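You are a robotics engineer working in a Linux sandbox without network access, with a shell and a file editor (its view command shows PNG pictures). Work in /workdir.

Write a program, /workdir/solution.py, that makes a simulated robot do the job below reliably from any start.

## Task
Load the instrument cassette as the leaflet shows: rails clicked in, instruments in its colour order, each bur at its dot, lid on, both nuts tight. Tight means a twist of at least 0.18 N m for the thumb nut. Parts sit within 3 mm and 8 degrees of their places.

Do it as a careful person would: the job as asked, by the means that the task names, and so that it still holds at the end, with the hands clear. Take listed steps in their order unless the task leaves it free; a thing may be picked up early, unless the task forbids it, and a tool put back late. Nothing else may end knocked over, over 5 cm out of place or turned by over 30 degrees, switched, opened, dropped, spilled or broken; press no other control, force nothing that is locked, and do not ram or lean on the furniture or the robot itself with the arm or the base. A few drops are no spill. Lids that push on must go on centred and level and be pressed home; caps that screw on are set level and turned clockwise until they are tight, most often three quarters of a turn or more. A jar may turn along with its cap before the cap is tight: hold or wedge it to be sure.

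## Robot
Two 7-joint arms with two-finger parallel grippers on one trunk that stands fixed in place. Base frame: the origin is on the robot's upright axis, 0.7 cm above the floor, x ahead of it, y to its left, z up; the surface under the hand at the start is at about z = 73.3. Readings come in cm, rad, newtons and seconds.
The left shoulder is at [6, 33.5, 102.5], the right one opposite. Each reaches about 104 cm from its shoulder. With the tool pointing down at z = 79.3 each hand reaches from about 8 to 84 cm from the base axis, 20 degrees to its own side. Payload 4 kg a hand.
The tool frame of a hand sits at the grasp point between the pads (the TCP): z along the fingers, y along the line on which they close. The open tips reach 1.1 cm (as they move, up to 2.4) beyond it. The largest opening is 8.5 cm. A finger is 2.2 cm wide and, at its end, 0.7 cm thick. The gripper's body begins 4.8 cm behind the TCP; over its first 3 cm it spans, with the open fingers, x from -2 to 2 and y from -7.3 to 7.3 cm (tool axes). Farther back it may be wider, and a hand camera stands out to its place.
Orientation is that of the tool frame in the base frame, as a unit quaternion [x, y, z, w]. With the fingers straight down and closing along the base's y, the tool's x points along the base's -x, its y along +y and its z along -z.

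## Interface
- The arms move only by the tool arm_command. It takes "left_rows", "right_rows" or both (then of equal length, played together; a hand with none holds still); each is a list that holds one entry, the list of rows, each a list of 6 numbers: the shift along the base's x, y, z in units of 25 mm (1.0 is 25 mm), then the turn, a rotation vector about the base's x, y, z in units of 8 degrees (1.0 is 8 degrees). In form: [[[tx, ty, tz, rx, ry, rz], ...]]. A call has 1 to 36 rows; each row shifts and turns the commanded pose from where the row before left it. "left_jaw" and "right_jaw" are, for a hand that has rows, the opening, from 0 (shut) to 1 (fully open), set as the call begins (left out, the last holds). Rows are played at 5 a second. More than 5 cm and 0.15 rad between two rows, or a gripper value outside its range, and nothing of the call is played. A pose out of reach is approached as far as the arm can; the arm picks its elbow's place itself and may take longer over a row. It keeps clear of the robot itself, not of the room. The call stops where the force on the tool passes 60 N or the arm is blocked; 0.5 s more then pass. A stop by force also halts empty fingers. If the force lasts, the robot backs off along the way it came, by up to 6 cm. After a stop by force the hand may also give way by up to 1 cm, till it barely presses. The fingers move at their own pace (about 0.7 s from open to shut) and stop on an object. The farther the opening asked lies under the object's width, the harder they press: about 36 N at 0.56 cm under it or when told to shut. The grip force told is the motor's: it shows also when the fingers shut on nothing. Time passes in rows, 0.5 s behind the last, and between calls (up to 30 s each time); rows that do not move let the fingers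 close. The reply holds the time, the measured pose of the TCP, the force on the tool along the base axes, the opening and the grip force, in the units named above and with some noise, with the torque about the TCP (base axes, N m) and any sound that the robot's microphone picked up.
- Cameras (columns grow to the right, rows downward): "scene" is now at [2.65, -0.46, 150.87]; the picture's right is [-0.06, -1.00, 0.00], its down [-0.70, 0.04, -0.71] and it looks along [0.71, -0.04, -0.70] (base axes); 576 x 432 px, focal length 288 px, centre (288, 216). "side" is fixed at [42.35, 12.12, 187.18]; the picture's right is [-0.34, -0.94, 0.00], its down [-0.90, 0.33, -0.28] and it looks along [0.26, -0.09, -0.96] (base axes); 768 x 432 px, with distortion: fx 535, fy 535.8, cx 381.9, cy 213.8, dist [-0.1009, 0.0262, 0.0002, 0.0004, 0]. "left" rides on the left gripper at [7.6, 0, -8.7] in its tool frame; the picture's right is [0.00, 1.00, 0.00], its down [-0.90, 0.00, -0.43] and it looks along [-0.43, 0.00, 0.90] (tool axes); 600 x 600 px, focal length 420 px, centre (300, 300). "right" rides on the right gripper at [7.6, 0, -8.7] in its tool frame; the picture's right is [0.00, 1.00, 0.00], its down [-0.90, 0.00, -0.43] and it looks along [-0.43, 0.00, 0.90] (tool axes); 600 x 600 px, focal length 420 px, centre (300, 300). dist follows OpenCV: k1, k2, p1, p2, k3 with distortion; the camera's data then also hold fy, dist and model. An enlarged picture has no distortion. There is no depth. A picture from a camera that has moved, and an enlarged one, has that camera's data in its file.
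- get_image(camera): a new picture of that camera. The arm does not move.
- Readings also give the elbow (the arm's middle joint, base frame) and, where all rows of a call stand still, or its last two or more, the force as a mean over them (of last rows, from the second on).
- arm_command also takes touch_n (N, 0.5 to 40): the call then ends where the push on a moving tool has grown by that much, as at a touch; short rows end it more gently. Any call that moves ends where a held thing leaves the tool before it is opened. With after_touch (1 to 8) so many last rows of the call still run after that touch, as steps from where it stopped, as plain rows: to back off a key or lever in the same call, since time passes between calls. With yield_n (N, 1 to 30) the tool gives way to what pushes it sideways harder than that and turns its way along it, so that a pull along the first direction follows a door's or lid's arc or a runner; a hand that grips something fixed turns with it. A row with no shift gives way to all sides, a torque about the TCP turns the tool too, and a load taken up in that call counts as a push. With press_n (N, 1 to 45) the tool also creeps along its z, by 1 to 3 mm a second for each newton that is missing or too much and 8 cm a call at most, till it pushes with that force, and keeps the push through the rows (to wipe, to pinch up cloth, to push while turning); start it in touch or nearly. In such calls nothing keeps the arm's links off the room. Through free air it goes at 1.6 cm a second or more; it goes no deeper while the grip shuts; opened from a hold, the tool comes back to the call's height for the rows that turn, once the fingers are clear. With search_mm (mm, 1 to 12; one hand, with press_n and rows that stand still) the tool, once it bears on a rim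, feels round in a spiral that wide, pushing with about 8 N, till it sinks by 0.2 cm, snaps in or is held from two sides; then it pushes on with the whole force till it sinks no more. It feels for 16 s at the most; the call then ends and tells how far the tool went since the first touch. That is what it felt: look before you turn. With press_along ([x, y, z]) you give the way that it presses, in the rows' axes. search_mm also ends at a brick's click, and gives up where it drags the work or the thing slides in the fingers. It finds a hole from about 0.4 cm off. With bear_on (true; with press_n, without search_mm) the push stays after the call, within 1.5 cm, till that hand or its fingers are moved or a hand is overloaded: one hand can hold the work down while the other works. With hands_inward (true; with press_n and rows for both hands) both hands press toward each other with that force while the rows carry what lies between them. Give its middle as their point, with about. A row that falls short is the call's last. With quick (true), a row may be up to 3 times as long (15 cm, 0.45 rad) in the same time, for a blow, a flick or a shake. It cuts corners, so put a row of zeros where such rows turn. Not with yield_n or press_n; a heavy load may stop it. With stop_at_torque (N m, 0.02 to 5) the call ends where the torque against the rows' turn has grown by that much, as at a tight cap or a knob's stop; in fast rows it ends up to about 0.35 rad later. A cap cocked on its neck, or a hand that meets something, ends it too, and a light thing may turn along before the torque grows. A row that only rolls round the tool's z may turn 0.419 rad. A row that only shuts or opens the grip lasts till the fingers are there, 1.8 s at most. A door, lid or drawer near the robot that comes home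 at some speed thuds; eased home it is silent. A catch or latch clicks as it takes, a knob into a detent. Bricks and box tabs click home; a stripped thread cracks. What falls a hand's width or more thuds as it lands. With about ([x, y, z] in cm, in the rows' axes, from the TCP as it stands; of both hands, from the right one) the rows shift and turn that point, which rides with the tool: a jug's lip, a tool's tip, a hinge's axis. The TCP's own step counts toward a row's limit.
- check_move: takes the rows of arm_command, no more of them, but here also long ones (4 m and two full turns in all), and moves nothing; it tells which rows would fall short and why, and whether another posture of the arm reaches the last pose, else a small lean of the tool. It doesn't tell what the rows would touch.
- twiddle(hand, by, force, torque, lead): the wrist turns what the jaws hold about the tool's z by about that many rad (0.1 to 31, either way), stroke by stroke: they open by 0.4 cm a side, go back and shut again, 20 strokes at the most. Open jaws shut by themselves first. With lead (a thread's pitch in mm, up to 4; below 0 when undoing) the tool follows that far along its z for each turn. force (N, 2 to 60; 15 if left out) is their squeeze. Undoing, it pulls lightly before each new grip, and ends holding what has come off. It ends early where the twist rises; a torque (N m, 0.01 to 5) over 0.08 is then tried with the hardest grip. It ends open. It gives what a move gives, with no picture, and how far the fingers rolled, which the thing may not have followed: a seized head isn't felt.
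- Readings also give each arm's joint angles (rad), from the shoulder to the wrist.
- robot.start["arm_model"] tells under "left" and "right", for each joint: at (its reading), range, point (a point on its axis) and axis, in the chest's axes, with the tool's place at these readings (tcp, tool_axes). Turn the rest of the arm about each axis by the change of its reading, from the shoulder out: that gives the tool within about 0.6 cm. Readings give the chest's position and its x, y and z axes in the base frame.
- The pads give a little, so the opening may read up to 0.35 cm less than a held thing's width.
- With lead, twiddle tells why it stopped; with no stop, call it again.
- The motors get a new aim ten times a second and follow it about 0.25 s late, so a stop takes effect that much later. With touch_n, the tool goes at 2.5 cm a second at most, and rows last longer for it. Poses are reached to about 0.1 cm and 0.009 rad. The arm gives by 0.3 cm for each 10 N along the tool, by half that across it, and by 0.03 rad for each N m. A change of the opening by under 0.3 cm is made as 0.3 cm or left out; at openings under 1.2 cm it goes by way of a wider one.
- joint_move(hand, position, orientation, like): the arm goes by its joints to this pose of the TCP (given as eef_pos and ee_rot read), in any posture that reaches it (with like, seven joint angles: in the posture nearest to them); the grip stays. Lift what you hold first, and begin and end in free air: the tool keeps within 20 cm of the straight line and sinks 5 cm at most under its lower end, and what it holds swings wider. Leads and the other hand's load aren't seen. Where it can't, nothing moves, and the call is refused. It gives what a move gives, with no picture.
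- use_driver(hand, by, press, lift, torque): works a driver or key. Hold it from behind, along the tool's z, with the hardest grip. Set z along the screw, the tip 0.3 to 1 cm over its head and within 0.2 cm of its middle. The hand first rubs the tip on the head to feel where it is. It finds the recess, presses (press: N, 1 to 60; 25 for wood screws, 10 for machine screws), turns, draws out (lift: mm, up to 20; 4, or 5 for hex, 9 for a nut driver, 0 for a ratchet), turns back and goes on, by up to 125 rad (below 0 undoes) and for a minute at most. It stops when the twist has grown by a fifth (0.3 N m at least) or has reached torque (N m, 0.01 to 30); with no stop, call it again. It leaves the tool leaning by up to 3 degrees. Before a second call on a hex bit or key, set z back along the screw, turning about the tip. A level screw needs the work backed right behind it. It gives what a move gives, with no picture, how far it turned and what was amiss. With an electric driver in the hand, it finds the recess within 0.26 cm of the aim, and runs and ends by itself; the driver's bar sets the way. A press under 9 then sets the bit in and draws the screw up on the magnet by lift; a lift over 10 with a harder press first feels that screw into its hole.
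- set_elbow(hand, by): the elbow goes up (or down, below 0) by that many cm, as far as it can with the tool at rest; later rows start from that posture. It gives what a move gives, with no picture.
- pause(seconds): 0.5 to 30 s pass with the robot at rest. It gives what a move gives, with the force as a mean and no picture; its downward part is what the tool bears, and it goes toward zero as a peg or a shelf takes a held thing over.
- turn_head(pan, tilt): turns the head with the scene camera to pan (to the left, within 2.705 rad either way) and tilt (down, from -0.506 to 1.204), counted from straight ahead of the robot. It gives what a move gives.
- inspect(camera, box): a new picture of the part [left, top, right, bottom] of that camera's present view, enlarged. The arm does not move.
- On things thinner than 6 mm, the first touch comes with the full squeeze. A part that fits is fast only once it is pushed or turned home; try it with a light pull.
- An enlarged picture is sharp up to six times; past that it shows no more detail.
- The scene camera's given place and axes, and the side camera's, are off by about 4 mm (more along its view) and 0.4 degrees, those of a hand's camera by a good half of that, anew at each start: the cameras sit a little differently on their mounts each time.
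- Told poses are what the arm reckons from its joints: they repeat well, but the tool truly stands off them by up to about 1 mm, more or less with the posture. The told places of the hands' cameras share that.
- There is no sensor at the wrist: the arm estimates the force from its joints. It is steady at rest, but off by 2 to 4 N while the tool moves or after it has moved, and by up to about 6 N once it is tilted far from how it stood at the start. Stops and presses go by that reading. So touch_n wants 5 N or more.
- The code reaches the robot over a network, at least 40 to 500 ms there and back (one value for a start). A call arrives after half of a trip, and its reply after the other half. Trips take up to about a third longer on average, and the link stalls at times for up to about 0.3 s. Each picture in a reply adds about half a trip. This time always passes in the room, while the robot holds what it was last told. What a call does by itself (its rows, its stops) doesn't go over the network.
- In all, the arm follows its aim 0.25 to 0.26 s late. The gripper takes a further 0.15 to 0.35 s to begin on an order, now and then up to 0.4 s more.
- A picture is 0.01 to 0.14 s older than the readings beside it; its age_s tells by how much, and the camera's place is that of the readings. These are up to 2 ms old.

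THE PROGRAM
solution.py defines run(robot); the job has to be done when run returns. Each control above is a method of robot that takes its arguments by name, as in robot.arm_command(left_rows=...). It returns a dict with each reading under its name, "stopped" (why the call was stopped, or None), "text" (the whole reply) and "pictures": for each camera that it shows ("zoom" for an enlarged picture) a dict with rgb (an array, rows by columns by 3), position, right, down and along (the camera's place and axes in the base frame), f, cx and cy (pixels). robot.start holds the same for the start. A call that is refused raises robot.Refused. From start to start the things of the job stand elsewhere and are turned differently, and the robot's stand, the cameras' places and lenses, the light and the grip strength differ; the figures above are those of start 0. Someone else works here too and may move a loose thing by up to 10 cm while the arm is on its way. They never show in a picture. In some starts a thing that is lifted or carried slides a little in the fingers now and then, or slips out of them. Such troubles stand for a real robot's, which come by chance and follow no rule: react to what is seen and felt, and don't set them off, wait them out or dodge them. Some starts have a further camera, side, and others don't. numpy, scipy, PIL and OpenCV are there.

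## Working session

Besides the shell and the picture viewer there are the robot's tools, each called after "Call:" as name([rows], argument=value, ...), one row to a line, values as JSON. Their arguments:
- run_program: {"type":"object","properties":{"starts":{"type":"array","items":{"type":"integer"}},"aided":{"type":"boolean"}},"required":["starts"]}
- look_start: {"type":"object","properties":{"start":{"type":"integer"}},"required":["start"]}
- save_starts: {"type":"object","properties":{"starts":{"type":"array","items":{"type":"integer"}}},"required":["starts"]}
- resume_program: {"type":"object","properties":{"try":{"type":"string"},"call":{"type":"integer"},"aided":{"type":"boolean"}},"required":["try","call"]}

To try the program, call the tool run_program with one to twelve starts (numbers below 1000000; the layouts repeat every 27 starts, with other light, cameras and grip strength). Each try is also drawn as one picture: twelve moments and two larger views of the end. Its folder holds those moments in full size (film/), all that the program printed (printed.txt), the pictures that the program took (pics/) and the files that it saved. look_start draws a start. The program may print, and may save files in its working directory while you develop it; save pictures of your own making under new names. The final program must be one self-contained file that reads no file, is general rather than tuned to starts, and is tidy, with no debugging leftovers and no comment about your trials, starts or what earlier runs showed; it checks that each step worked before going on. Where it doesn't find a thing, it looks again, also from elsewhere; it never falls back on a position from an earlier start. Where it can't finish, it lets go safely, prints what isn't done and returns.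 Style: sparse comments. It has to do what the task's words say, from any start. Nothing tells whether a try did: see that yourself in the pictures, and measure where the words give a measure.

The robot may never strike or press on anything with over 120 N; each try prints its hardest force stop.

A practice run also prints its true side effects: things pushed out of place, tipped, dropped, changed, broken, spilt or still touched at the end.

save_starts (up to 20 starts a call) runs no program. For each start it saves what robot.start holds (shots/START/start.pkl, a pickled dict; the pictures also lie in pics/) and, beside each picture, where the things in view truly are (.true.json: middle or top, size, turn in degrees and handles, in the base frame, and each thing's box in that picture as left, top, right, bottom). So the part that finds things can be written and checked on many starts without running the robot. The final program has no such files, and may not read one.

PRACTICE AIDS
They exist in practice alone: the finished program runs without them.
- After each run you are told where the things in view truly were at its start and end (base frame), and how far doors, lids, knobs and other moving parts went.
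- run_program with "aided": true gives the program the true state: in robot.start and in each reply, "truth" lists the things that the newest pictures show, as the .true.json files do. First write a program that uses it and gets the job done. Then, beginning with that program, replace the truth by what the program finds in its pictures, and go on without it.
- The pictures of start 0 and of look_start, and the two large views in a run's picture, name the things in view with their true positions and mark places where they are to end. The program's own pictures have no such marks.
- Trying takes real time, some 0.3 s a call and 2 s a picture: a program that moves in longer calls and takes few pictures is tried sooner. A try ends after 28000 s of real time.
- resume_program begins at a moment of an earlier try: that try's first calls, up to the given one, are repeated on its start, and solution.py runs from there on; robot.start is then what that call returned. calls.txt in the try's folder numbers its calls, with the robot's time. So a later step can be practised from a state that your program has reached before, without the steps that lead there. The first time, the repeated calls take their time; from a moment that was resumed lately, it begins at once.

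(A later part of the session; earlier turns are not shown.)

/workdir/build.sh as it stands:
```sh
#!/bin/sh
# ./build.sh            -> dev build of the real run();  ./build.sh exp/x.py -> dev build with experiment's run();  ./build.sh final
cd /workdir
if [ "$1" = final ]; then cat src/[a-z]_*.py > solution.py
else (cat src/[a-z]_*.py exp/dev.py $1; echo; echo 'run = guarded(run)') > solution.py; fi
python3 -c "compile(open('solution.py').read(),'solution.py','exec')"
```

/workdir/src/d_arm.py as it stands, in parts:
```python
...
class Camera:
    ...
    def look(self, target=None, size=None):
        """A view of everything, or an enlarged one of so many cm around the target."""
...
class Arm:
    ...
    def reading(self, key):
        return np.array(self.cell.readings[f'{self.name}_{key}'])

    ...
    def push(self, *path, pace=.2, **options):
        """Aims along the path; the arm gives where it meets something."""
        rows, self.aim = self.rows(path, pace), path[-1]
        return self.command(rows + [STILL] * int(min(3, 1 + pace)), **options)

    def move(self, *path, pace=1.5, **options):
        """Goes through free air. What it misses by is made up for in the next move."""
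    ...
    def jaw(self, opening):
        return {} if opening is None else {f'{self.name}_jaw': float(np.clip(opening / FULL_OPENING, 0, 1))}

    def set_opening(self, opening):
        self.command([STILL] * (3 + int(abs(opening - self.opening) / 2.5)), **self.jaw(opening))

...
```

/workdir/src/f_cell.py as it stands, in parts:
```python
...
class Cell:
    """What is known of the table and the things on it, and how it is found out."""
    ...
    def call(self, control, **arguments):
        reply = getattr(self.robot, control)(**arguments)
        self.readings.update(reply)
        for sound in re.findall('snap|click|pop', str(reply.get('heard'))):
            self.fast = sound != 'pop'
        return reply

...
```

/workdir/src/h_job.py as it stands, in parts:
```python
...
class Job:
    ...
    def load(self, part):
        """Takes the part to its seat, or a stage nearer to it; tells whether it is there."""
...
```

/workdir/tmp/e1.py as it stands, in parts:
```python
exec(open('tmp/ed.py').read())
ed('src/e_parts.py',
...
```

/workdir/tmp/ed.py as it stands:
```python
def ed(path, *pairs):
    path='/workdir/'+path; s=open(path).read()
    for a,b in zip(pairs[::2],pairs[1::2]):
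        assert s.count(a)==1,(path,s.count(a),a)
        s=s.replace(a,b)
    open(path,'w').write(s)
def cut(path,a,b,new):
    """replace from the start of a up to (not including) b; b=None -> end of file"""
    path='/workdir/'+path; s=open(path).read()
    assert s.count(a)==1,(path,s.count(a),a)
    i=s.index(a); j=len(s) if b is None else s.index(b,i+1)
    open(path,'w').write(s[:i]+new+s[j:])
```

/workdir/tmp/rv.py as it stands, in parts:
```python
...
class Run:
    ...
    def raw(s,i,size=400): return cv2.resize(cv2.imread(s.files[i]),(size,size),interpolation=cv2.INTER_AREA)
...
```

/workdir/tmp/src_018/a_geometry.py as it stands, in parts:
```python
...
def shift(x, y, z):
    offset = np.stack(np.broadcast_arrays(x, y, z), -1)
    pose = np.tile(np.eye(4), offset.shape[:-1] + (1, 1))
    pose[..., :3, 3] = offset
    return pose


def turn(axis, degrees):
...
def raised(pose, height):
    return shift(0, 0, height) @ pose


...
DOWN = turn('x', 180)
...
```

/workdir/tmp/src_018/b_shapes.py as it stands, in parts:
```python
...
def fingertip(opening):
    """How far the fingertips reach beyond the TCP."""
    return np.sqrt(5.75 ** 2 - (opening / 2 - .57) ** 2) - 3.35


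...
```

Call:
resume_program(try="018_start39", call=493, aided=true)

```text
start 39: the program ran to its end; ended at 763 s after 25 calls; force stops 0; side effects: none; picture: runs/024_start39/film.png
truly, at the start (base frame, cm): instrument cassette middle [57.1, -4.3, 75.1], turned -79.0 degrees; tapered bur middle [71.1, -28.1, 74.7], turned -5.0 degrees; diamond bur middle [79.1, -49.4, 73.8], turned 55.0 degrees; ceramic bur middle [71.8, -41.8, 74.5], turned -174.0 degrees; coarse sanding bur middle [73.4, -33.5, 76.0], turned 6.0 degrees; fine sanding bur middle [76.7, -26.6, 73.9], turned -4.0 degrees; polishing bur middle [69.5, -38.7, 74.6], turned 0.0 degrees; bur block middle [60.8, -49.6, 74.7], turned 32.0 degrees; blunt probe middle [59.1, -31.5, 75.3], turned -88.0 degrees; small curette middle [67.1, -31.3, 75.3], turned -88.0 degrees; groove file middle [51.1, -31.8, 75.3], turned -88.0 degrees; edge lifter middle [63.1, -31.4, 75.3], turned -88.0 degrees; packing spatula middle [55.1, -31.7, 75.3], turned -88.0 degrees; cassette lid middle [65.7, 26.9, 76.7], turned -92.0 degrees; silicone rail middle [49.0, 33.7, 74.7], turned -154.0 degrees; silicone rail middle [54.6, 30.8, 75.0], turned -2.0 degrees
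truly, at the end (base frame, cm): instrument cassette middle [57.2, -4.2, 75.1], turned -79.0 degrees; tapered bur middle [61.9, 2.1, 75.9], turned -108.0 degrees; diamond bur middle [62.3, 0.0, 75.9], turned 106.0 degrees; ceramic bur middle [62.8, -2.2, 75.9], turned 71.0 degrees; coarse sanding bur middle [74.1, -33.5, 75.9], turned 11.0 degrees; fine sanding bur middle [76.7, -26.6, 73.9], turned -4.0 degrees; polishing bur middle [42.5, -14.2, 73.8], turned 90.0 degrees; bur block middle [63.0, -3.5, 74.6], turned -79.0 degrees; blunt probe middle [51.1, -5.3, 75.0], turned -79.0 degrees; small curette middle [53.4, -5.0, 75.1], turned -79.0 degrees; groove file middle [55.5, -4.4, 75.0], turned -79.0 degrees; edge lifter middle [57.7, -4.0, 75.0], turned -79.0 degrees; packing spatula middle [60.0, -3.7, 75.0], turned -79.0 degrees; cassette lid middle [65.7, 26.9, 76.7], turned -92.0 degrees; silicone rail middle [56.3, -8.4, 74.7], turned 101.0 degrees; silicone rail middle [54.8, -0.6, 74.7], turned -79.0 degrees
grip [([73.4, -33.5, 75.9], 6.0, 0)] [ 73.34 -33.49  78.39] [-0.4  2.2  1.2] 1.29
10 0 [([73.6, -33.3, 75.9], 8.0, 9)] [ 73.34 -32.9   78.36] [ 1.6 -0.1  0.8] 1.29
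20 0 [([73.5, -33.1, 75.8], 10.0, 20)] [ 73.26 -32.25  78.19] [1.4 3.2 0.7] 1.29
0 0 [([73.6, -33.6, 75.9], 11.0, 0)] [ 73.39 -33.63  78.35] [0.9 0.8 1.1] 1.29
-10 0 [([73.6, -33.8, 75.9], 11.0, 10)] [ 73.45 -34.27  78.31] [ 0.7  1.1 -0.4] 1.29
-20 0 [([73.8, -34.0, 75.8], 11.0, 21)] [ 73.56 -34.93  78.16] [ 0.3 -0.5 -1.1] 1.29
0 0 [([73.7, -33.6, 75.9], 11.0, 0)] [ 73.38 -33.63  78.39] [-1.5  0.6  0.2] 1.29
0 0.5 [([73.8, -33.5, 76.0], 11.0, 0)] [ 73.37 -33.56  78.89] [-0.1 -0.1 -0.3] 1.29
0 1 [([74.0, -33.5, 75.9], 11.0, 0)] [ 73.43 -33.54  79.3 ] [ 0.1  2.8 -1.8] 1.29
    return self.command(rows + [STILL] * int(min(3, 1 + pace)), **options)
           ~~~~~~~~~~~~^^^^^^^^^^^^^^^^^^^^^^^^^^^^^^^^^^^^^^^^^^^^^^^^^^^
  File "solution.py", line 716, in command
    raise Setback(reply['stopped'] or f'the {self.name} arm does not reach there')
<run_path>.Setback: stopped in row 3 (right hand): the held thing left the tool; the commanded pose is now the measured one
```

```bash
cd /workdir; cat > exp/x.py <<'EOF'
def tell(c, tag):
    r = c.call('get_image', camera='right')
    T = {x['name']: x for x in r['truth']}
    l, a = c.arms
    print(tag, [(T[n]['centre'], T[n]['yaw'], T[n]['tilt']) for n in T if 'coarse' in n or 'right board' in n], a.reading('contact_force'), a.opening)
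def run(robot):
    c = Cell(robot); l, a = c.arms
    a.move(raised(a.aim, 3))
    T = shift(73.4, -33.55, 78.2) @ turn('z', 182) @ DOWN
    a.move(raised(T, 3)); a.move(T, pace=.5); a.set_opening(1.1); tell(c, 'grip')
    def at(d, h): return T @ shift(0, 0, 3.3) @ turn('x', d) @ shift(0, 0, -3.3 - h)
    try:
        for d in (-17, -30, 17):
            a.push(at(d, 0), pace=.3); tell(c, f'{d}')
            a.set_opening(1.8); tell(c, 'open'); c.call('pause', seconds=3); tell(c, 'wait'); a.set_opening(1.1)
            for h in (.3, .6):
                a.push(at(d, h), pace=.15); tell(c, f'{d} {h}')
            a.set_opening(1.8); tell(c, 'open'); a.push(at(d, 0), pace=.3); a.set_opening(1.1)
    finally:
        a.camera.look(); l.camera.look(T[:3, 3] - (2, 0, 3), 12)
EOF
./build.sh exp/x.py
```

```text
(no output)
```

Call:
resume_program(try="018_start39", call=493, aided=true)

```text
start 39: the program ran to its end; ended at 801 s after 53 calls; force stops 0; side effects: cs coarse is still touched; picture: runs/025_start39/film.png
truly, at the start (base frame, cm): instrument cassette middle [57.1, -4.3, 75.1], turned -79.0 degrees; tapered bur middle [71.1, -28.1, 74.7], turned -5.0 degrees; diamond bur middle [79.1, -49.4, 73.8], turned 55.0 degrees; ceramic bur middle [71.8, -41.8, 74.5], turned -174.0 degrees; coarse sanding bur middle [73.4, -33.5, 76.0], turned 6.0 degrees; fine sanding bur middle [76.7, -26.6, 73.9], turned -4.0 degrees; polishing bur middle [69.5, -38.7, 74.6], turned 0.0 degrees; bur block middle [60.8, -49.6, 74.7], turned 32.0 degrees; blunt probe middle [59.1, -31.5, 75.3], turned -88.0 degrees; small curette middle [67.1, -31.3, 75.3], turned -88.0 degrees; groove file middle [51.1, -31.8, 75.3], turned -88.0 degrees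; edge lifter middle [63.1, -31.4, 75.3], turned -88.0 degrees; packing spatula middle [55.1, -31.7, 75.3], turned -88.0 degrees; cassette lid middle [65.7, 26.9, 76.7], turned -92.0 degrees; silicone rail middle [49.0, 33.7, 74.7], turned -154.0 degrees; silicone rail middle [54.6, 30.8, 75.0], turned -2.0 degrees
truly, at the end (base frame, cm): instrument cassette middle [57.2, -4.2, 75.1], turned -79.0 degrees; tapered bur middle [61.9, 2.1, 75.9], turned -108.0 degrees; diamond bur middle [62.3, 0.0, 75.9], turned 106.0 degrees; ceramic bur middle [62.8, -2.2, 75.9], turned 71.0 degrees; coarse sanding bur middle [73.2, -33.0, 76.9], turned 7.0 degrees; fine sanding bur middle [76.7, -26.6, 73.9], turned -4.0 degrees; polishing bur middle [42.5, -14.2, 73.8], turned 90.0 degrees; bur block middle [63.0, -3.5, 74.6], turned -79.0 degrees; blunt probe middle [51.1, -5.3, 75.0], turned -79.0 degrees; small curette middle [53.4, -5.0, 75.1], turned -79.0 degrees; groove file middle [55.5, -4.4, 75.0], turned -79.0 degrees; edge lifter middle [57.7, -4.0, 75.0], turned -79.0 degrees; packing spatula middle [60.0, -3.7, 75.0], turned -79.0 degrees; cassette lid middle [65.7, 26.9, 76.7], turned -92.0 degrees; silicone rail middle [56.3, -8.4, 74.7], turned 101.0 degrees; silicone rail middle [54.8, -0.6, 74.7], turned -79.0 degrees
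grip [([73.4, -33.5, 75.9], 5.0, 0)] [-1.3  1.4  0.4] 1.29
-17 [([73.6, -33.8, 75.9], 5.0, 17)] [-1.1  0.4 -0.5] 1.29
open [([73.6, -33.9, 76.1], 5.0, 16)] [-0.8  0.9 -0.5] 1.78
wait [([73.6, -33.9, 76.7], 5.0, 10)] [-0.3  0.7  0.3] 1.78
-17 0.3 [([73.6, -34.1, 76.8], 7.0, 17)] [-1.3  1.1  0.1] 1.29
-17 0.6 [([73.7, -34.1, 76.8], 8.0, 17)] [ 0.4  0.2 -2.6] 1.29
open [([73.8, -34.1, 76.8], 8.0, 16)] [-0.3  1.3 -0.1] 1.78
-30 [([73.5, -34.5, 76.7], 8.0, 30)] [-1.2 -1.3  1.9] 1.29
open [([73.4, -34.5, 76.7], 8.0, 29)] [1.6 1.  3.6] 1.85
wait [([73.4, -34.5, 76.7], 8.0, 29)] [1.4 1.3 3.8] 1.85
-30 0.3 [([73.0, -34.6, 76.7], 8.0, 30)] [-2.   0.6 -0.4] 1.29
-30 0.6 [([72.7, -34.7, 76.7], 8.0, 30)] [ 0.4 -0.6 -4.3] 1.29
open [([72.7, -34.6, 76.7], 8.0, 30)] [-1.8  1.6  0.4] 1.85
17 [([72.4, -33.1, 76.9], 8.0, 17)] [ 0.8  1.3 -2.2] 1.26
open [([72.5, -33.1, 76.9], 8.0, 16)] [-0.8  1.8  0.1] 1.81
wait [([72.5, -33.1, 76.9], 8.0, 16)] [-0.7  1.5  0.2] 1.81
17 0.3 [([72.8, -33.0, 76.9], 8.0, 16)] [ 0.2  1.9 -2. ] 1.29
17 0.6 [([73.0, -33.0, 77.0], 7.0, 16)] [-1.1  1.8 -2.2] 1.29
open [([73.0, -33.0, 76.9], 7.0, 16)] [ 1.8 -0.2  0.2] 1.81
```

```bash
cd /workdir; cat > exp/x.py <<'EOF'
def tell(c, tag):
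    r = c.call('get_image', camera='right')
    T = {x['name']: x for x in r['truth']}
    l, a = c.arms
    print(tag, [(T[n]['centre'], T[n]['yaw'], T[n]['tilt']) for n in T if 'coarse' in n or 'right board' in n], a.reading('contact_force'))
def run(robot):
    c = Cell(robot); l, a = c.arms
    a.move(raised(a.aim, 3))
    T = shift(73.35, -31.3, 76.3 + fingertip(0)) @ turn('z', 182) @ DOWN
    a.move(raised(T, 3), **a.jaw(0)); a.move(T, pace=.5); tell(c, 'down')
    try:
        for d in (.6, 1, 1.4, 1.8, 2.2, 2.6, 3, 3.5, 4, 4.5):
            a.push(shift(0, -d, 0) @ T, pace=.05); tell(c, f'{d}')
        a.move(raised(a.aim, 4)); tell(c, 'up')
    finally:
        a.camera.look(); l.camera.look(T[:3, 3] - (0, 3, 3), 12)
EOF
./build.sh exp/x.py
```

```text
(no output)
```

Call:
resume_program(try="018_start39", call=493, aided=true)

```text
start 39: the program ran to its end; ended at 777 s after 29 calls; force stops 0; side effects: none; picture: runs/026_start39/film.png
truly, at the start (base frame, cm): instrument cassette middle [57.1, -4.3, 75.1], turned -79.0 degrees; tapered bur middle [71.1, -28.1, 74.7], turned -5.0 degrees; diamond bur middle [79.1, -49.4, 73.8], turned 55.0 degrees; ceramic bur middle [71.8, -41.8, 74.5], turned -174.0 degrees; coarse sanding bur middle [73.4, -33.5, 76.0], turned 6.0 degrees; fine sanding bur middle [76.7, -26.6, 73.9], turned -4.0 degrees; polishing bur middle [69.5, -38.7, 74.6], turned 0.0 degrees; bur block middle [60.8, -49.6, 74.7], turned 32.0 degrees; blunt probe middle [59.1, -31.5, 75.3], turned -88.0 degrees; small curette middle [67.1, -31.3, 75.3], turned -88.0 degrees; groove file middle [51.1, -31.8, 75.3], turned -88.0 degrees; edge lifter middle [63.1, -31.4, 75.3], turned -88.0 degrees; packing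 spatula middle [55.1, -31.7, 75.3], turned -88.0 degrees; cassette lid middle [65.7, 26.9, 76.7], turned -92.0 degrees; silicone rail middle [49.0, 33.7, 74.7], turned -154.0 degrees; silicone rail middle [54.6, 30.8, 75.0], turned -2.0 degrees
truly, at the end (base frame, cm): instrument cassette middle [57.2, -4.2, 75.1], turned -79.0 degrees; tapered bur middle [61.9, 2.1, 75.9], turned -108.0 degrees; diamond bur middle [62.3, 0.0, 75.9], turned 106.0 degrees; ceramic bur middle [62.8, -2.2, 75.9], turned 71.0 degrees; coarse sanding bur middle [73.5, -36.4, 76.1], turned -2.0 degrees; fine sanding bur middle [76.7, -26.6, 73.9], turned -4.0 degrees; polishing bur middle [42.5, -14.2, 73.8], turned 90.0 degrees; bur block middle [63.0, -3.5, 74.6], turned -79.0 degrees; blunt probe middle [51.1, -5.3, 75.0], turned -79.0 degrees; small curette middle [53.4, -5.0, 75.1], turned -79.0 degrees; groove file middle [55.5, -4.4, 75.0], turned -79.0 degrees; edge lifter middle [57.7, -4.0, 75.0], turned -79.0 degrees; packing spatula middle [60.0, -3.7, 75.0], turned -79.0 degrees; cassette lid middle [65.7, 26.9, 76.7], turned -92.0 degrees; silicone rail middle [56.3, -8.4, 74.7], turned 101.0 degrees; silicone rail middle [54.8, -0.6, 74.7], turned -79.0 degrees
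down [([73.4, -33.5, 76.0], 5.0, 0)] [0.2 0.6 1.1]
0.6 [([73.4, -33.6, 76.0], 5.0, 7)] [-1.1  1.3  0. ]
1 [([73.4, -33.9, 76.2], -1.0, 15)] [0.  0.3 1.4]
1.4 [([73.4, -34.3, 76.8], -2.0, 24)] [-1.4  1.8  0.8]
1.8 [([73.4, -34.6, 76.7], -2.0, 30)] [-0.2  0.8  0.8]
2.2 [([73.5, -34.9, 76.6], -2.0, 37)] [0.5 0.6 0.9]
2.6 [([73.5, -35.2, 76.5], -2.0, 43)] [0.1 2.8 0.6]
3 [([73.5, -35.5, 76.4], -2.0, 50)] [-0.9  1.4  0.3]
3.5 [([73.5, -35.7, 76.1], -1.0, 59)] [0.5 0.3 0.7]
4 [([73.5, -35.9, 76.0], -1.0, 65)] [-1.3  1.4  1.6]
4.5 [([73.5, -36.5, 76.0], -2.0, 64)] [-0.1  2.   0.1]
up [([73.5, -36.5, 76.1], -2.0, 60)] [-1.3  0.8  0. ]
```

```bash
cd /workdir; python3 - <<'EOF'
exec(open('tmp/ed.py').read())
ed('exp/x.py', """        for d in (.6, 1, 1.4, 1.8, 2.2, 2.6, 3, 3.5, 4, 4.5):
""", """        for d in (1.4, 3.6):
""", """        a.move(raised(a.aim, 4)); tell(c, 'up')
""", """        a.move(raised(a.aim, 2)); tell(c, 'up')
        P = shift(73.5, -37, 76.6 + fingertip(0)) @ turn('z', 182) @ DOWN
        a.move(raised(P, 1.7))
        for h in (.5, 0, -.5, -1, -2):
            a.push(raised(P, h), pace=.1); tell(c, f'press {h}')
        a.push(raised(P, 3), pace=.3); tell(c, 'up')
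""")
EOF
./build.sh exp/x.py
```

```text
(no output)
```

Call:
resume_program(try="018_start39", call=493, aided=true)

```text
start 39: the program ran to its end; ended at 783 s after 27 calls; force stops 0; side effects: none; picture: runs/027_start39/film.png
truly, at the start (base frame, cm): instrument cassette middle [57.1, -4.3, 75.1], turned -79.0 degrees; tapered bur middle [71.1, -28.1, 74.7], turned -5.0 degrees; diamond bur middle [79.1, -49.4, 73.8], turned 55.0 degrees; ceramic bur middle [71.8, -41.8, 74.5], turned -174.0 degrees; coarse sanding bur middle [73.4, -33.5, 76.0], turned 6.0 degrees; fine sanding bur middle [76.7, -26.6, 73.9], turned -4.0 degrees; polishing bur middle [69.5, -38.7, 74.6], turned 0.0 degrees; bur block middle [60.8, -49.6, 74.7], turned 32.0 degrees; blunt probe middle [59.1, -31.5, 75.3], turned -88.0 degrees; small curette middle [67.1, -31.3, 75.3], turned -88.0 degrees; groove file middle [51.1, -31.8, 75.3], turned -88.0 degrees; edge lifter middle [63.1, -31.4, 75.3], turned -88.0 degrees; packing spatula middle [55.1, -31.7, 75.3], turned -88.0 degrees; cassette lid middle [65.7, 26.9, 76.7], turned -92.0 degrees; silicone rail middle [49.0, 33.7, 74.7], turned -154.0 degrees; silicone rail middle [54.6, 30.8, 75.0], turned -2.0 degrees
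truly, at the end (base frame, cm): instrument cassette middle [57.2, -4.2, 75.1], turned -79.0 degrees; tapered bur middle [61.9, 2.1, 75.9], turned -108.0 degrees; diamond bur middle [62.3, 0.0, 75.9], turned 106.0 degrees; ceramic bur middle [62.8, -2.2, 75.9], turned 71.0 degrees; coarse sanding bur middle [73.5, -36.3, 75.9], turned 2.0 degrees; fine sanding bur middle [76.7, -26.6, 73.9], turned -4.0 degrees; polishing bur middle [42.5, -14.2, 73.8], turned 90.0 degrees; bur block middle [63.0, -3.5, 74.6], turned -79.0 degrees; blunt probe middle [51.1, -5.3, 75.0], turned -79.0 degrees; small curette middle [53.4, -5.0, 75.1], turned -79.0 degrees; groove file middle [55.5, -4.4, 75.0], turned -79.0 degrees; edge lifter middle [57.7, -4.0, 75.0], turned -79.0 degrees; packing spatula middle [60.0, -3.7, 75.0], turned -79.0 degrees; cassette lid middle [65.7, 26.9, 76.7], turned -92.0 degrees; silicone rail middle [56.3, -8.4, 74.7], turned 101.0 degrees; silicone rail middle [54.8, -0.6, 74.7], turned -79.0 degrees
down [([73.4, -33.5, 76.0], 5.0, 0)] [0.2 0.6 1.1]
1.4 [([73.4, -34.3, 76.4], 4.0, 28)] [ 0.   0.1 -0.8]
3.6 [([73.4, -35.8, 76.1], 2.0, 63)] [-0.8  2.7  0.7]
up [([73.4, -35.8, 76.1], 2.0, 60)] [0.  1.2 0.1]
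press 0.5 [([73.4, -36.0, 75.9], 2.0, 68)] [1.2 1.7 0.8]
press 0 [([73.4, -36.2, 75.9], 2.0, 68)] [-0.4  1.4 12.2]
press -0.5 [([73.5, -36.3, 75.9], 2.0, 67)] [ 1.3  0.5 13.5]
press -1 [([73.5, -36.3, 75.9], 2.0, 67)] [-0.3 -1.8 17.8]
press -2 [([73.5, -36.3, 75.9], 2.0, 68)] [-2.   2.6 29. ]
up [([73.5, -36.3, 75.9], 2.0, 69)] [ 0.8  2.5 -1.5]
```

```bash
cd /workdir; cat > tmp/a.py <<'EOF'
exec(open('tmp/rv.py').read())
R=Run('027_start39')
n=len(R.calls)
a=cv2.imread(R.files[n-4])[250:450,200:400]
cv2.imwrite('tmp/a.png',np.hstack([cv2.resize(a,(500,500))]+[R.raw(i,500) for i in (n-2,n-1)]))
EOF
python3 tmp/a.py; grep "#" runs/027_start39/out.txt | tail -7 | cut -c1-100
```

```text
   #12 766s r rows=4 [ 73.49 -37.02  80.66] F [-0.5  0.9  1. ] w 0.0 31.3 
   #13 769s r rows=13 [ 73.54 -37.04  79.46] F [1.2 1.7 0.8] w 0.0 31.3 
   #15 771s r rows=7 [ 73.58 -37.05  79.37] F [-0.4  1.4 12.2] w 0.0 31.3 
   #17 773s r rows=7 [ 73.74 -37.07  79.42] F [ 1.3  0.5 13.5] w 0.0 30.8 
   #19 775s r rows=7 [ 73.88 -37.01  79.39] F [-0.3 -1.8 17.8] w 0.0 31.3 
   #21 778s r rows=12 [ 74.09 -36.94  79.3 ] F [-2.   2.6 29. ] w 0.0 31.3 
   #23 783s r rows=18 [ 73.51 -37.03  82.  ] F [ 0.8  2.5 -1.5] w 0.0 31.0 
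```

View /workdir/tmp/a.png

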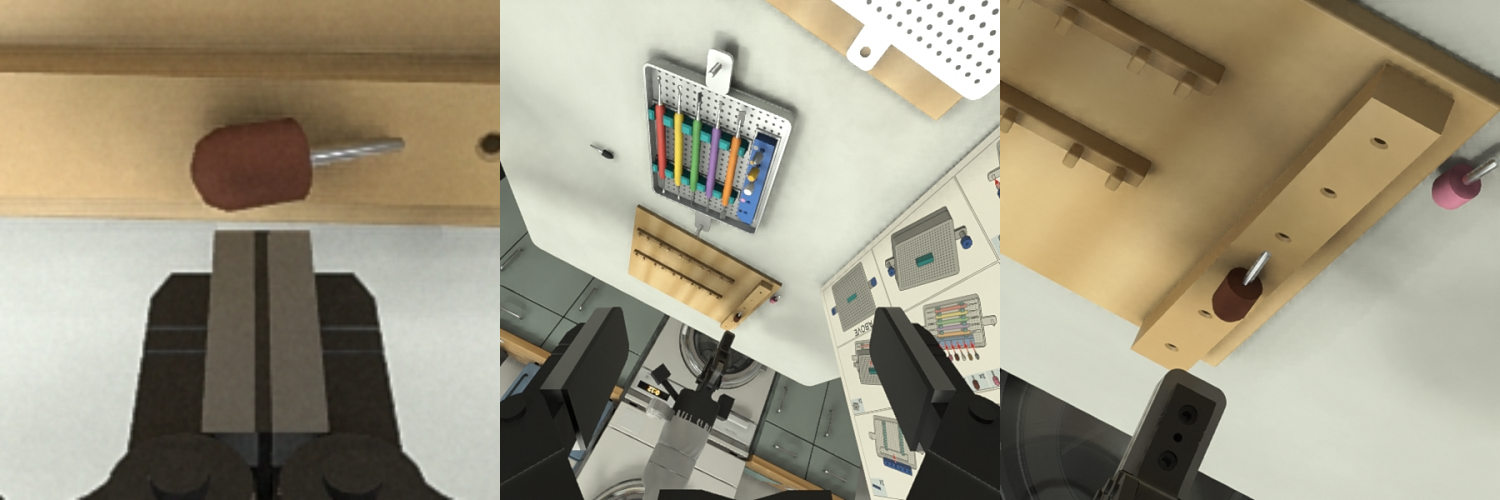

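```bash
cd /workdir; cat > exp/x.py <<'EOF'
def tell(c, tag):
    r = c.call('get_image', camera='right')
    T = {x['name']: x for x in r['truth']}
    l, a = c.arms
    print(tag, [(T[n]['centre'], T[n]['yaw'], T[n]['tilt']) for n in T if 'coarse' in n or 'right board' in n], a.reading('contact_force'))
def run(robot):
    c = Cell(robot); l, a = c.arms
    a.move(raised(a.aim, 3))
    def at(d, z): return shift(73.4, -33.5, z + fingertip(0)) @ turn('z', 122) @ shift(0, d, 0) @ DOWN
    a.move(at(-2.2, 79), **a.jaw(0)); a.move(at(-2.2, 76.3), pace=.5); tell(c, 'down')
    try:
        for d in (-1.2, -.8, -.4, 0, .5, 1, 1.4):
            a.push(at(d, 76.3), pace=.04); tell(c, f'{d}')
        a.move(at(1.4, 78.3)); a.move(at(3.2, 78.3)); tell(c, 'up')
        for h in (77, 76.5, 76, 75.5, 75, 74):
            a.push(at(3.2, h), pace=.1); tell(c, f'press {h}')
        a.push(at(3.2, 80), pace=.3); tell(c, 'up')
    finally:
        a.camera.look(); l.camera.look(np.array([72, -34, 76]), 12)
EOF
./build.sh exp/x.py
```

```text
(no output)
```

Call:
resume_program(try="018_start39", call=493, aided=true)

```text
start 39: the program ran to its end; ended at 744 s after 2 calls; force stops 0; side effects: none; picture: runs/028_start39/film.png
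truly, at the start (base frame, cm): instrument cassette middle [57.1, -4.3, 75.1], turned -79.0 degrees; tapered bur middle [71.1, -28.1, 74.7], turned -5.0 degrees; diamond bur middle [79.1, -49.4, 73.8], turned 55.0 degrees; ceramic bur middle [71.8, -41.8, 74.5], turned -174.0 degrees; coarse sanding bur middle [73.4, -33.5, 76.0], turned 6.0 degrees; fine sanding bur middle [76.7, -26.6, 73.9], turned -4.0 degrees; polishing bur middle [69.5, -38.7, 74.6], turned 0.0 degrees; bur block middle [60.8, -49.6, 74.7], turned 32.0 degrees; blunt probe middle [59.1, -31.5, 75.3], turned -88.0 degrees; small curette middle [67.1, -31.3, 75.3], turned -88.0 degrees; groove file middle [51.1, -31.8, 75.3], turned -88.0 degrees; edge lifter middle [63.1, -31.4, 75.3], turned -88.0 degrees; packing spatula middle [55.1, -31.7, 75.3], turned -88.0 degrees; cassette lid middle [65.7, 26.9, 76.7], turned -92.0 degrees; silicone rail middle [49.0, 33.7, 74.7], turned -154.0 degrees; silicone rail middle [54.6, 30.8, 75.0], turned -2.0 degrees
truly, at the end (base frame, cm): instrument cassette middle [57.2, -4.2, 75.1], turned -79.0 degrees; tapered bur middle [61.9, 2.1, 75.9], turned -108.0 degrees; diamond bur middle [62.3, 0.0, 75.9], turned 106.0 degrees; ceramic bur middle [62.8, -2.2, 75.9], turned 71.0 degrees; coarse sanding bur middle [73.4, -33.5, 76.0], turned 5.0 degrees; fine sanding bur middle [76.7, -26.6, 73.9], turned -4.0 degrees; polishing bur middle [42.5, -14.2, 73.8], turned 90.0 degrees; bur block middle [63.0, -3.5, 74.6], turned -79.0 degrees; blunt probe middle [51.1, -5.3, 75.0], turned -79.0 degrees; small curette middle [53.4, -5.0, 75.1], turned -79.0 degrees; groove file middle [55.5, -4.4, 75.0], turned -79.0 degrees; edge lifter middle [57.7,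 -4.0, 75.0], turned -79.0 degrees; packing spatula middle [60.0, -3.7, 75.0], turned -79.0 degrees; cassette lid middle [65.7, 26.9, 76.7], turned -92.0 degrees; silicone rail middle [56.3, -8.4, 74.7], turned 101.0 degrees; silicone rail middle [54.8, -0.6, 74.7], turned -79.0 degrees
^^^^^^^^^^^^^^^^^^^^^^^^^^^^
  File "solution.py", line 722, in push
    return self.command(rows + [STILL] * int(min(3, 1 + pace)), **options)
           ~~~~~~~~~~~~^^^^^^^^^^^^^^^^^^^^^^^^^^^^^^^^^^^^^^^^^^^^^^^^^^^
  File "solution.py", line 716, in command
    raise Setback(reply['stopped'] or f'the {self.name} arm does not reach there')
<run_path>.Setback: the right arm does not reach there
```

```bash
cd /workdir; sed -i "s/@ shift(0, d, 0) @ DOWN/@ shift(0, d, 0) @ turn('z', 180) @ DOWN/" exp/x.py; ./build.sh exp/x.py
```

```text
(no output)
```

Call:
resume_program(try="018_start39", call=493, aided=true)

```text
start 39: the program ran to its end; ended at 795 s after 38 calls; force stops 0; side effects: none; picture: runs/029_start39/film.png
truly, at the start (base frame, cm): instrument cassette middle [57.1, -4.3, 75.1], turned -79.0 degrees; tapered bur middle [71.1, -28.1, 74.7], turned -5.0 degrees; diamond bur middle [79.1, -49.4, 73.8], turned 55.0 degrees; ceramic bur middle [71.8, -41.8, 74.5], turned -174.0 degrees; coarse sanding bur middle [73.4, -33.5, 76.0], turned 6.0 degrees; fine sanding bur middle [76.7, -26.6, 73.9], turned -4.0 degrees; polishing bur middle [69.5, -38.7, 74.6], turned 0.0 degrees; bur block middle [60.8, -49.6, 74.7], turned 32.0 degrees; blunt probe middle [59.1, -31.5, 75.3], turned -88.0 degrees; small curette middle [67.1, -31.3, 75.3], turned -88.0 degrees; groove file middle [51.1, -31.8, 75.3], turned -88.0 degrees; edge lifter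 middle [63.1, -31.4, 75.3], turned -88.0 degrees; packing spatula middle [55.1, -31.7, 75.3], turned -88.0 degrees; cassette lid middle [65.7, 26.9, 76.7], turned -92.0 degrees; silicone rail middle [49.0, 33.7, 74.7], turned -154.0 degrees; silicone rail middle [54.6, 30.8, 75.0], turned -2.0 degrees
truly, at the end (base frame, cm): instrument cassette middle [57.2, -4.2, 75.1], turned -79.0 degrees; tapered bur middle [61.9, 2.1, 75.9], turned -108.0 degrees; diamond bur middle [62.3, 0.0, 75.9], turned 106.0 degrees; ceramic bur middle [62.8, -2.2, 75.9], turned 71.0 degrees; coarse sanding bur middle [72.0, -34.6, 75.9], turned 3.0 degrees; fine sanding bur middle [76.7, -26.6, 73.9], turned -4.0 degrees; polishing bur middle [42.5, -14.2, 73.8], turned 90.0 degrees; bur block middle [63.0, -3.5, 74.6], turned -79.0 degrees; blunt probe middle [51.1, -5.3, 75.0], turned -79.0 degrees; small curette middle [53.4, -5.0, 75.1], turned -79.0 degrees; groove file middle [55.5, -4.4, 75.0], turned -79.0 degrees; edge lifter middle [57.7, -4.0, 75.0], turned -79.0 degrees; packing spatula middle [60.0, -3.7, 75.0], turned -79.0 degrees; cassette lid middle [65.7, 26.9, 76.7], turned -92.0 degrees; silicone rail middle [56.3, -8.4, 74.7], turned 101.0 degrees; silicone rail middle [54.8, -0.6, 74.7], turned -79.0 degrees
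down [([73.4, -33.5, 76.0], 5.0, 0)] [-0.4  0.7  0.8]
-1.2 [([72.9, -33.7, 76.0], 5.0, 0)] [0.4 2.  1. ]
-0.8 [([72.5, -33.9, 76.0], 5.0, 0)] [0.  1.6 0. ]
-0.4 [([72.2, -34.1, 76.0], 4.0, 0)] [-0.2  1.  -0.4]
0 [([71.8, -34.2, 76.0], 4.0, 0)] [ 0.7  0.6 -0.6]
0.5 [([71.3, -34.4, 76.0], 4.0, 0)] [0.6 2.1 1.3]
1 [([70.9, -34.6, 76.0], 4.0, 0)] [ 0.3  0.3 -0.5]
1.4 [([70.6, -34.7, 76.0], 3.0, 0)] [-0.2  0.9  0. ]
up [([70.6, -34.8, 76.0], 3.0, 0)] [-0.9  0.4  0.5]
press 77 [([70.6, -34.8, 75.9], 3.0, 0)] [2.2 1.1 7.3]
press 76.5 [([70.8, -34.7, 75.9], 3.0, 0)] [-0.5  1.4 14.7]
press 76 [([70.9, -34.7, 75.9], 3.0, 0)] [-1.2  1.5 35.9]
press 75.5 [([71.1, -34.7, 75.9], 3.0, 0)] [ 1.5  0.6 31.6]
press 75 [([71.3, -34.7, 75.9], 3.0, 1)] [-0.8  0.8 30.2]
press 74 [([71.6, -34.7, 75.9], 3.0, 0)] [-1.3  0.5 46. ]
up [([72.0, -34.6, 75.9], 3.0, 0)] [-0.6  1.   0.5]
```

```bash
cd /workdir; cat > exp/x.py <<'EOF'
def tell(c, tag):
    r = c.call('get_image', camera='right')
    T = {x['name']: x for x in r['truth']}
    l, a = c.arms
    print(tag, [(T[n]['centre'], T[n]['yaw'], T[n]['tilt']) for n in T if 'coarse' in n or 'right board' in n], a.reading('contact_force'))
def run(robot):
    c = Cell(robot); l, a = c.arms
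    a.move(raised(a.aim, 3))
    def at(d, z, swing=0): return shift(73.4, -33.7, z + fingertip(0)) @ turn('z', 182 + swing) @ shift(0, d, 0) @ DOWN
    a.move(at(-2.4, 79), **a.jaw(0)); a.move(at(-2.4, 76.3), pace=.5); tell(c, 'down')
    try:
        a.push(at(1, 76.3), pace=.05); tell(c, 'over')
        a.move(at(1, 78.3)); a.move(at(2.6, 78.3), **a.jaw(2.2)); a.move(at(2.6, 75.9), pace=.3); tell(c, 'astride')
        for s in (30, 60, 95):
            a.push(*[at(2.6, 75.9, s - k) for k in (20, 10, 0)], pace=.1); tell(c, f'swing {s}')
        a.move(at(2.6, 78.3, 90)); a.move(at(3.1, 78.3, 85), **a.jaw(0)); tell(c, 'up')
        for h in (77, 76.5, 76, 75.5, 75, 74):
            a.push(at(3.1, h, 85), pace=.1); tell(c, f'press {h}')
        a.push(at(3.1, 80, 85), pace=.3); tell(c, 'up')
    finally:
        a.camera.look(); l.camera.look(np.array([74, -34, 76]), 12)
EOF
./build.sh exp/x.py
```

```text
(no output)
```

Call:
resume_program(try="018_start39", call=493, aided=true)

```text
start 39: the program ran to its end; ended at 803 s after 37 calls; force stops 0; side effects: none; picture: runs/030_start39/film.png
truly, at the start (base frame, cm): instrument cassette middle [57.1, -4.3, 75.1], turned -79.0 degrees; tapered bur middle [71.1, -28.1, 74.7], turned -5.0 degrees; diamond bur middle [79.1, -49.4, 73.8], turned 55.0 degrees; ceramic bur middle [71.8, -41.8, 74.5], turned -174.0 degrees; coarse sanding bur middle [73.4, -33.5, 76.0], turned 6.0 degrees; fine sanding bur middle [76.7, -26.6, 73.9], turned -4.0 degrees; polishing bur middle [69.5, -38.7, 74.6], turned 0.0 degrees; bur block middle [60.8, -49.6, 74.7], turned 32.0 degrees; blunt probe middle [59.1, -31.5, 75.3], turned -88.0 degrees; small curette middle [67.1, -31.3, 75.3], turned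 -88.0 degrees; groove file middle [51.1, -31.8, 75.3], turned -88.0 degrees; edge lifter middle [63.1, -31.4, 75.3], turned -88.0 degrees; packing spatula middle [55.1, -31.7, 75.3], turned -88.0 degrees; cassette lid middle [65.7, 26.9, 76.7], turned -92.0 degrees; silicone rail middle [49.0, 33.7, 74.7], turned -154.0 degrees; silicone rail middle [54.6, 30.8, 75.0], turned -2.0 degrees
truly, at the end (base frame, cm): instrument cassette middle [57.2, -4.2, 75.1], turned -79.0 degrees; tapered bur middle [61.9, 2.1, 75.9], turned -108.0 degrees; diamond bur middle [62.3, 0.0, 75.9], turned 106.0 degrees; ceramic bur middle [62.8, -2.2, 75.9], turned 71.0 degrees; coarse sanding bur middle [73.8, -35.6, 76.3], turned 4.0 degrees; fine sanding bur middle [76.7, -26.6, 73.9], turned -4.0 degrees; polishing bur middle [42.5, -14.2, 73.8], turned 90.0 degrees; bur block middle [63.0, -3.5, 74.6], turned -79.0 degrees; blunt probe middle [51.1, -5.3, 75.0], turned -79.0 degrees; small curette middle [53.4, -5.0, 75.1], turned -79.0 degrees; groove file middle [55.5, -4.4, 75.0], turned -79.0 degrees; edge lifter middle [57.7, -4.0, 75.0], turned -79.0 degrees; packing spatula middle [60.0, -3.7, 75.0], turned -79.0 degrees; cassette lid middle [65.7, 26.9, 76.7], turned -92.0 degrees; silicone rail middle [56.3, -8.4, 74.7], turned 101.0 degrees; silicone rail middle [54.8, -0.6, 74.7], turned -79.0 degrees
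down [([73.4, -33.5, 76.0], 5.0, 0)] [1.1 0.4 1.9]
over [([73.4, -35.8, 76.1], 2.0, 61)] [0.  0.2 1.1]
astride [([73.5, -35.7, 76.0], 2.0, 65)] [-0.8  0.6  2.3]
swing 30 [([73.8, -35.7, 75.9], 3.0, 69)] [-1.9  1.5  0.6]
swing 60 [([73.8, -35.8, 75.9], 3.0, 69)] [-1.4 -0.5  0.4]
swing 95 [([73.8, -35.8, 75.9], 3.0, 69)] [-0.9 -1.1 -0.2]
up [([73.8, -35.8, 75.9], 3.0, 69)] [0.5 2.1 1.5]
press 77 [([73.8, -35.8, 75.9], 3.0, 69)] [-0.2  0.2 -0.4]
press 76.5 [([73.8, -35.8, 75.9], 3.0, 69)] [-0.6  2.   1.1]
press 76 [([73.8, -35.8, 75.9], 3.0, 69)] [-0.8  1.2  0.5]
press 75.5 [([73.8, -35.8, 75.9], 3.0, 69)] [-1.9  0.6  1. ]
press 75 [([73.8, -35.8, 75.9], 3.0, 69)] [-1.5  0.9  1.1]
press 74 [([73.8, -35.8, 76.1], 4.0, 61)] [-0.5 -0.3  1.4]
up [([73.8, -35.7, 76.3], 4.0, 52)] [-1.8  0.7  0.4]
```

```bash
cd /workdir; python3 - <<'EOF'
exec(open('tmp/ed.py').read())
ed('exp/x.py', "@ shift(0, d, 0) @ DOWN", "@ shift(0, d, 0) @ turn('z', 90 * (d > 2)) @ DOWN")
EOF
./build.sh exp/x.py
```

```text
(no output)
```

Call:
resume_program(try="018_start39", call=493, aided=true)

```text
start 39: the program ran to its end; ended at 804 s after 37 calls; force stops 0; side effects: none; picture: runs/031_start39/film.png
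truly, at the start (base frame, cm): instrument cassette middle [57.1, -4.3, 75.1], turned -79.0 degrees; tapered bur middle [71.1, -28.1, 74.7], turned -5.0 degrees; diamond bur middle [79.1, -49.4, 73.8], turned 55.0 degrees; ceramic bur middle [71.8, -41.8, 74.5], turned -174.0 degrees; coarse sanding bur middle [73.4, -33.5, 76.0], turned 6.0 degrees; fine sanding bur middle [76.7, -26.6, 73.9], turned -4.0 degrees; polishing bur middle [69.5, -38.7, 74.6], turned 0.0 degrees; bur block middle [60.8, -49.6, 74.7], turned 32.0 degrees; blunt probe middle [59.1, -31.5, 75.3], turned -88.0 degrees; small curette middle [67.1, -31.3, 75.3], turned -88.0 degrees; groove file middle [51.1, -31.8, 75.3], turned -88.0 degrees; edge lifter middle [63.1, -31.4, 75.3], turned -88.0 degrees; packing spatula middle [55.1, -31.7, 75.3], turned -88.0 degrees; cassette lid middle [65.7, 26.9, 76.7], turned -92.0 degrees; silicone rail middle [49.0, 33.7, 74.7], turned -154.0 degrees; silicone rail middle [54.6, 30.8, 75.0], turned -2.0 degrees
truly, at the end (base frame, cm): instrument cassette middle [57.2, -4.2, 75.1], turned -79.0 degrees; tapered bur middle [61.9, 2.1, 75.9], turned -108.0 degrees; diamond bur middle [62.3, 0.0, 75.9], turned 106.0 degrees; ceramic bur middle [62.8, -2.2, 75.9], turned 71.0 degrees; coarse sanding bur middle [72.1, -32.1, 74.8], turned -162.0 degrees; fine sanding bur middle [77.5, -26.6, 73.9], turned 1.0 degrees; polishing bur middle [42.5, -14.2, 73.8], turned 90.0 degrees; bur block middle [63.0, -3.5, 74.6], turned -79.0 degrees; blunt probe middle [51.1, -5.3, 75.0], turned -79.0 degrees; small curette middle [53.4, -5.0, 75.1], turned -79.0 degrees; groove file middle [55.5, -4.4, 75.0], turned -79.0 degrees; edge lifter middle [57.7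, -4.0, 75.0], turned -79.0 degrees; packing spatula middle [60.0, -3.7, 75.0], turned -79.0 degrees; cassette lid middle [65.7, 26.9, 76.7], turned -92.0 degrees; silicone rail middle [56.3, -8.4, 74.7], turned 101.0 degrees; silicone rail middle [54.8, -0.6, 74.7], turned -79.0 degrees
down [([73.4, -33.5, 76.0], 5.0, 0)] [1.6 0.5 0.8]
over [([73.4, -35.7, 76.1], 2.0, 60)] [ 0.4 -0.2  0.8]
astride [([73.4, -35.5, 76.4], 3.0, 47)] [ 0.4 -0.4  0.4]
swing 30 [([74.5, -35.4, 76.6], 4.0, 41)] [-0.4  1.   0.9]
swing 60 [([74.8, -34.5, 76.9], 5.0, 19)] [0.1 0.  0.9]
swing 95 [([72.0, -32.1, 74.8], -162.0, 90)] [0.1 0.3 0.2]
up [([72.1, -32.1, 74.8], -162.0, 90)] [0.2 1.2 0.3]
press 77 [([72.1, -32.1, 74.8], -162.0, 90)] [-0.8  0.9  0.3]
press 76.5 [([72.1, -32.1, 74.8], -162.0, 90)] [-0.4  0.7  0.8]
press 76 [([72.1, -32.1, 74.8], -162.0, 90)] [-0.1  0.7  1.8]
press 75.5 [([72.1, -32.1, 74.8], -162.0, 90)] [-0.5  0.2 -0.7]
press 75 [([72.1, -32.1, 74.8], -162.0, 90)] [-2.6  1.2  2.5]
press 74 [([72.1, -32.1, 74.8], -162.0, 90)] [-8.1  1.2 14.9]
up [([72.1, -32.1, 74.8], -162.0, 90)] [-0.3  0.5 -2.6]
```

```bash
cd /workdir; cat > exp/x.py <<'EOF'
def tell(c, tag):
    r = c.call('get_image', camera='right')
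    T = {x['name']: x for x in r['truth']}
    l, a = c.arms
    print(tag, [(T[n]['centre'], T[n]['yaw'], T[n]['tilt']) for n in T if 'coarse' in n or 'right board' in n], a.reading('contact_force'))
def run(robot):
    c = Cell(robot); l, a = c.arms
    a.move(raised(a.aim, 3))
    def at(d, z, swing=0): return shift(73.4, -33.55 - .6 * bool(swing), z + fingertip(0)) @ turn('z', 182 + swing) @ shift(0, d, 0) @ turn('z', 180 * bool(swing)) @ DOWN
    a.move(at(-2.5, 79), **a.jaw(0)); a.move(at(-2.5, 76.3), pace=.5); tell(c, 'down')
    try:
        a.push(at(-.7, 76.3), pace=.04); tell(c, 'over'); c.call('pause', seconds=3); tell(c, 'wait')
        a.move(at(-1.2, 79.5)); a.move(at(-2.6, 79.5, -90)); a.move(at(-2.6, 76.5, -90), pace=.3); tell(c, 'beside')
        for d in (-1.6, -1.2, -.8, -.4, 0, .5, 1, 1.5, 2):
            a.push(at(d, 76.5, -90), pace=.05); tell(c, f'{d}')
        a.move(raised(a.aim, 3)); tell(c, 'up')
    finally:
        a.camera.look(); l.camera.look(np.array([74, -34, 76]), 12)
EOF
./build.sh exp/x.py; cat > tmp/a.py <<'EOF'
import json,glob,numpy as np
for s in (12,23,39,50):
    for f in glob.glob(f'shots/{s}/pics/*scene*.true.json'):
        T=json.load(open(f)); T=T if isinstance(T,list) else T.get('things',T)
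        print(s,[(t['name'],t['centre'],t['tilt']) for t in T if 'bur' in t['name'] and t['tilt']<45 and 'block' not in t['name'] or 'right board' in t['name']])
EOF
python3 tmp/a.py 2>&1 | tail -5; grep -n "load gold" -A22 runs/018_start50/out.txt | grep -v "offset" | cut -c1-170 | head -24
```

```text
12 [('coarse sanding bur', [73.4, -33.5, 77.7], 0)]
23 [('tapered bur', [79.3, -22.7, 76.4], 0), ('diamond bur', [78.8, -41.3, 76.4], 4), ('ceramic bur', [79.8, -35.3, 76.4], 0)]
1034: > load gold bur
1035-  > examine gold bur
1036-     #302 517s r rows=14 jaw=1.00 [ 73.69 -39.9   88.98] F [ 0.6  0.3 -0.8] w 8.53 0.0 
1037-       ~fit598 wood [V128] [<68.29 -29.45 74.72 |0.0 0.0 2.4>,0.98]
1040-       ~fit599 gold [V127] [<78.88 -41.30 75.70 |0.6 -0.3 2.4>,1.00]
1041-       ~fit600 gold [V127] [<78.65 -38.89 75.42 |-0.7 84.6 -88.0>,0.51]
1042-       ~fit601 gold [V127] [<78.65 -38.88 75.52 |23.6 89.8 -63.5>,0.53]
1043-       ~fit602 gold [V127] [<78.65 -38.94 76.00 |179.9 77.3 92.7>,0.53]
1044-       ~fit603 gold [V127] [<81.22 -41.76 76.70 |0.1 82.0 170.5>,0.38]
1045-       ~fit604 gold [V127] [<81.34 -41.76 75.17 |180.0 87.5 -7.3>,0.33]
1046-       ~fit605 gold [V127] [<81.24 -41.75 76.03 |180.0 75.8 -7.4>,0.33]
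1047-     #305 520s r rows=5 [ 67.27 -35.17  88.97] F [ 0.9 -0.6 -1.2] w 8.53 0.2 
1050-       ~fit606 gold [V127,V129] [<78.72 -41.38 75.44 |-0.5 2.7 2.4>,0.89]
1051-       ~fit607 gold [V127,V129] [<78.65 -38.89 75.51 |-2.6 86.6 -89.8>,0.44]
1052-       ~fit608 gold [V127,V129] [<78.64 -38.88 75.60 |-179.2 87.0 93.6>,0.42]
1053-       ~fit609 gold [V127,V129] [<78.64 -39.02 76.82 |180.0 77.2 95.5>,0.35]
1054-       ~fit610 gold [V127,V129] [<81.25 -41.75 75.88 |0.1 82.0 170.8>,0.25]
1055-       ~fit611 gold [V127,V129] [<81.30 -41.77 75.87 |-180.0 87.6 -7.9>,0.23]
1056-       ~fit612 gold [V127,V129] [<81.24 -41.83 75.94 |180.0 77.5 -9.4>,0.23]
--
1104: > load gold bur
1105-  > examine gold bur
1106-     #328 558s r rows=19 [ 37.98 -47.99 100.52] F [0.5 0.9 0.3] w 1.36 0.1 
1107-     #329 562s l rows=15 jaw=1.00 [62.31  6.24 89.46] F [ 3.2 -3.   0.1] w 8.47 0.1 
```

Call:
resume_program(try="018_start39", call=493, aided=true)

```text
start 39: the program ran to its end; ended at 799 s after 36 calls; force stops 0; side effects: none; picture: runs/032_start39/film.png
truly, at the start (base frame, cm): instrument cassette middle [57.1, -4.3, 75.1], turned -79.0 degrees; tapered bur middle [71.1, -28.1, 74.7], turned -5.0 degrees; diamond bur middle [79.1, -49.4, 73.8], turned 55.0 degrees; ceramic bur middle [71.8, -41.8, 74.5], turned -174.0 degrees; coarse sanding bur middle [73.4, -33.5, 76.0], turned 6.0 degrees; fine sanding bur middle [76.7, -26.6, 73.9], turned -4.0 degrees; polishing bur middle [69.5, -38.7, 74.6], turned 0.0 degrees; bur block middle [60.8, -49.6, 74.7], turned 32.0 degrees; blunt probe middle [59.1, -31.5, 75.3], turned -88.0 degrees; small curette middle [67.1, -31.3, 75.3], turned -88.0 degrees; groove file middle [51.1, -31.8, 75.3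], turned -88.0 degrees; edge lifter middle [63.1, -31.4, 75.3], turned -88.0 degrees; packing spatula middle [55.1, -31.7, 75.3], turned -88.0 degrees; cassette lid middle [65.7, 26.9, 76.7], turned -92.0 degrees; silicone rail middle [49.0, 33.7, 74.7], turned -154.0 degrees; silicone rail middle [54.6, 30.8, 75.0], turned -2.0 degrees
truly, at the end (base frame, cm): instrument cassette middle [57.2, -4.2, 75.1], turned -79.0 degrees; tapered bur middle [61.9, 2.1, 75.9], turned -108.0 degrees; diamond bur middle [62.3, 0.0, 75.9], turned 106.0 degrees; ceramic bur middle [62.8, -2.2, 75.9], turned 71.0 degrees; coarse sanding bur middle [72.1, -35.6, 76.6], turned 3.0 degrees; fine sanding bur middle [76.7, -26.6, 73.9], turned -4.0 degrees; polishing bur middle [42.5, -14.2, 73.8], turned 90.0 degrees; bur block middle [63.0, -3.5, 74.6], turned -79.0 degrees; blunt probe middle [51.1, -5.3, 75.0], turned -79.0 degrees; small curette middle [53.4, -5.0, 75.1], turned -79.0 degrees; groove file middle [55.5, -4.4, 75.0], turned -79.0 degrees; edge lifter middle [57.7, -4.0, 75.0], turned -79.0 degrees; packing spatula middle [60.0, -3.7, 75.0], turned -79.0 degrees; cassette lid middle [65.7, 26.9, 76.7], turned -92.0 degrees; silicone rail middle [56.3, -8.4, 74.7], turned 101.0 degrees; silicone rail middle [54.8, -0.6, 74.7], turned -79.0 degrees
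down [([73.4, -33.5, 76.0], 5.0, 0)] [1.2 0.5 2.3]
over [([73.4, -34.6, 76.7], 4.0, 28)] [-0.3  1.1 -0.9]
wait [([73.4, -34.6, 76.7], 4.0, 28)] [ 0.1  1.1 -0.7]
beside [([73.4, -34.6, 76.7], 4.0, 28)] [-1.7  1.  -0.4]
-1.6 [([73.2, -34.7, 76.7], 4.0, 29)] [0.4 1.5 0.2]
-1.2 [([72.9, -34.8, 76.7], 4.0, 30)] [ 0.2  0.4 -0.2]
-0.8 [([72.7, -35.0, 76.7], 4.0, 32)] [-0.2  2.7  0.3]
-0.4 [([72.5, -35.2, 76.6], 3.0, 35)] [1.7 1.1 0.8]
0 [([72.4, -35.3, 76.6], 3.0, 36)] [ 1.4  0.8 -0.6]
0.5 [([72.1, -35.5, 76.6], 3.0, 38)] [0.6 1.2 0.6]
1 [([72.1, -35.6, 76.6], 3.0, 39)] [-0.5  1.5  1.2]
1.5 [([72.1, -35.6, 76.6], 3.0, 38)] [ 0.   1.6 -0.2]
2 [([72.1, -35.6, 76.6], 3.0, 38)] [-1.2  0.4 -0.3]
up [([72.1, -35.6, 76.6], 3.0, 38)] [0.7 0.7 0.1]
```

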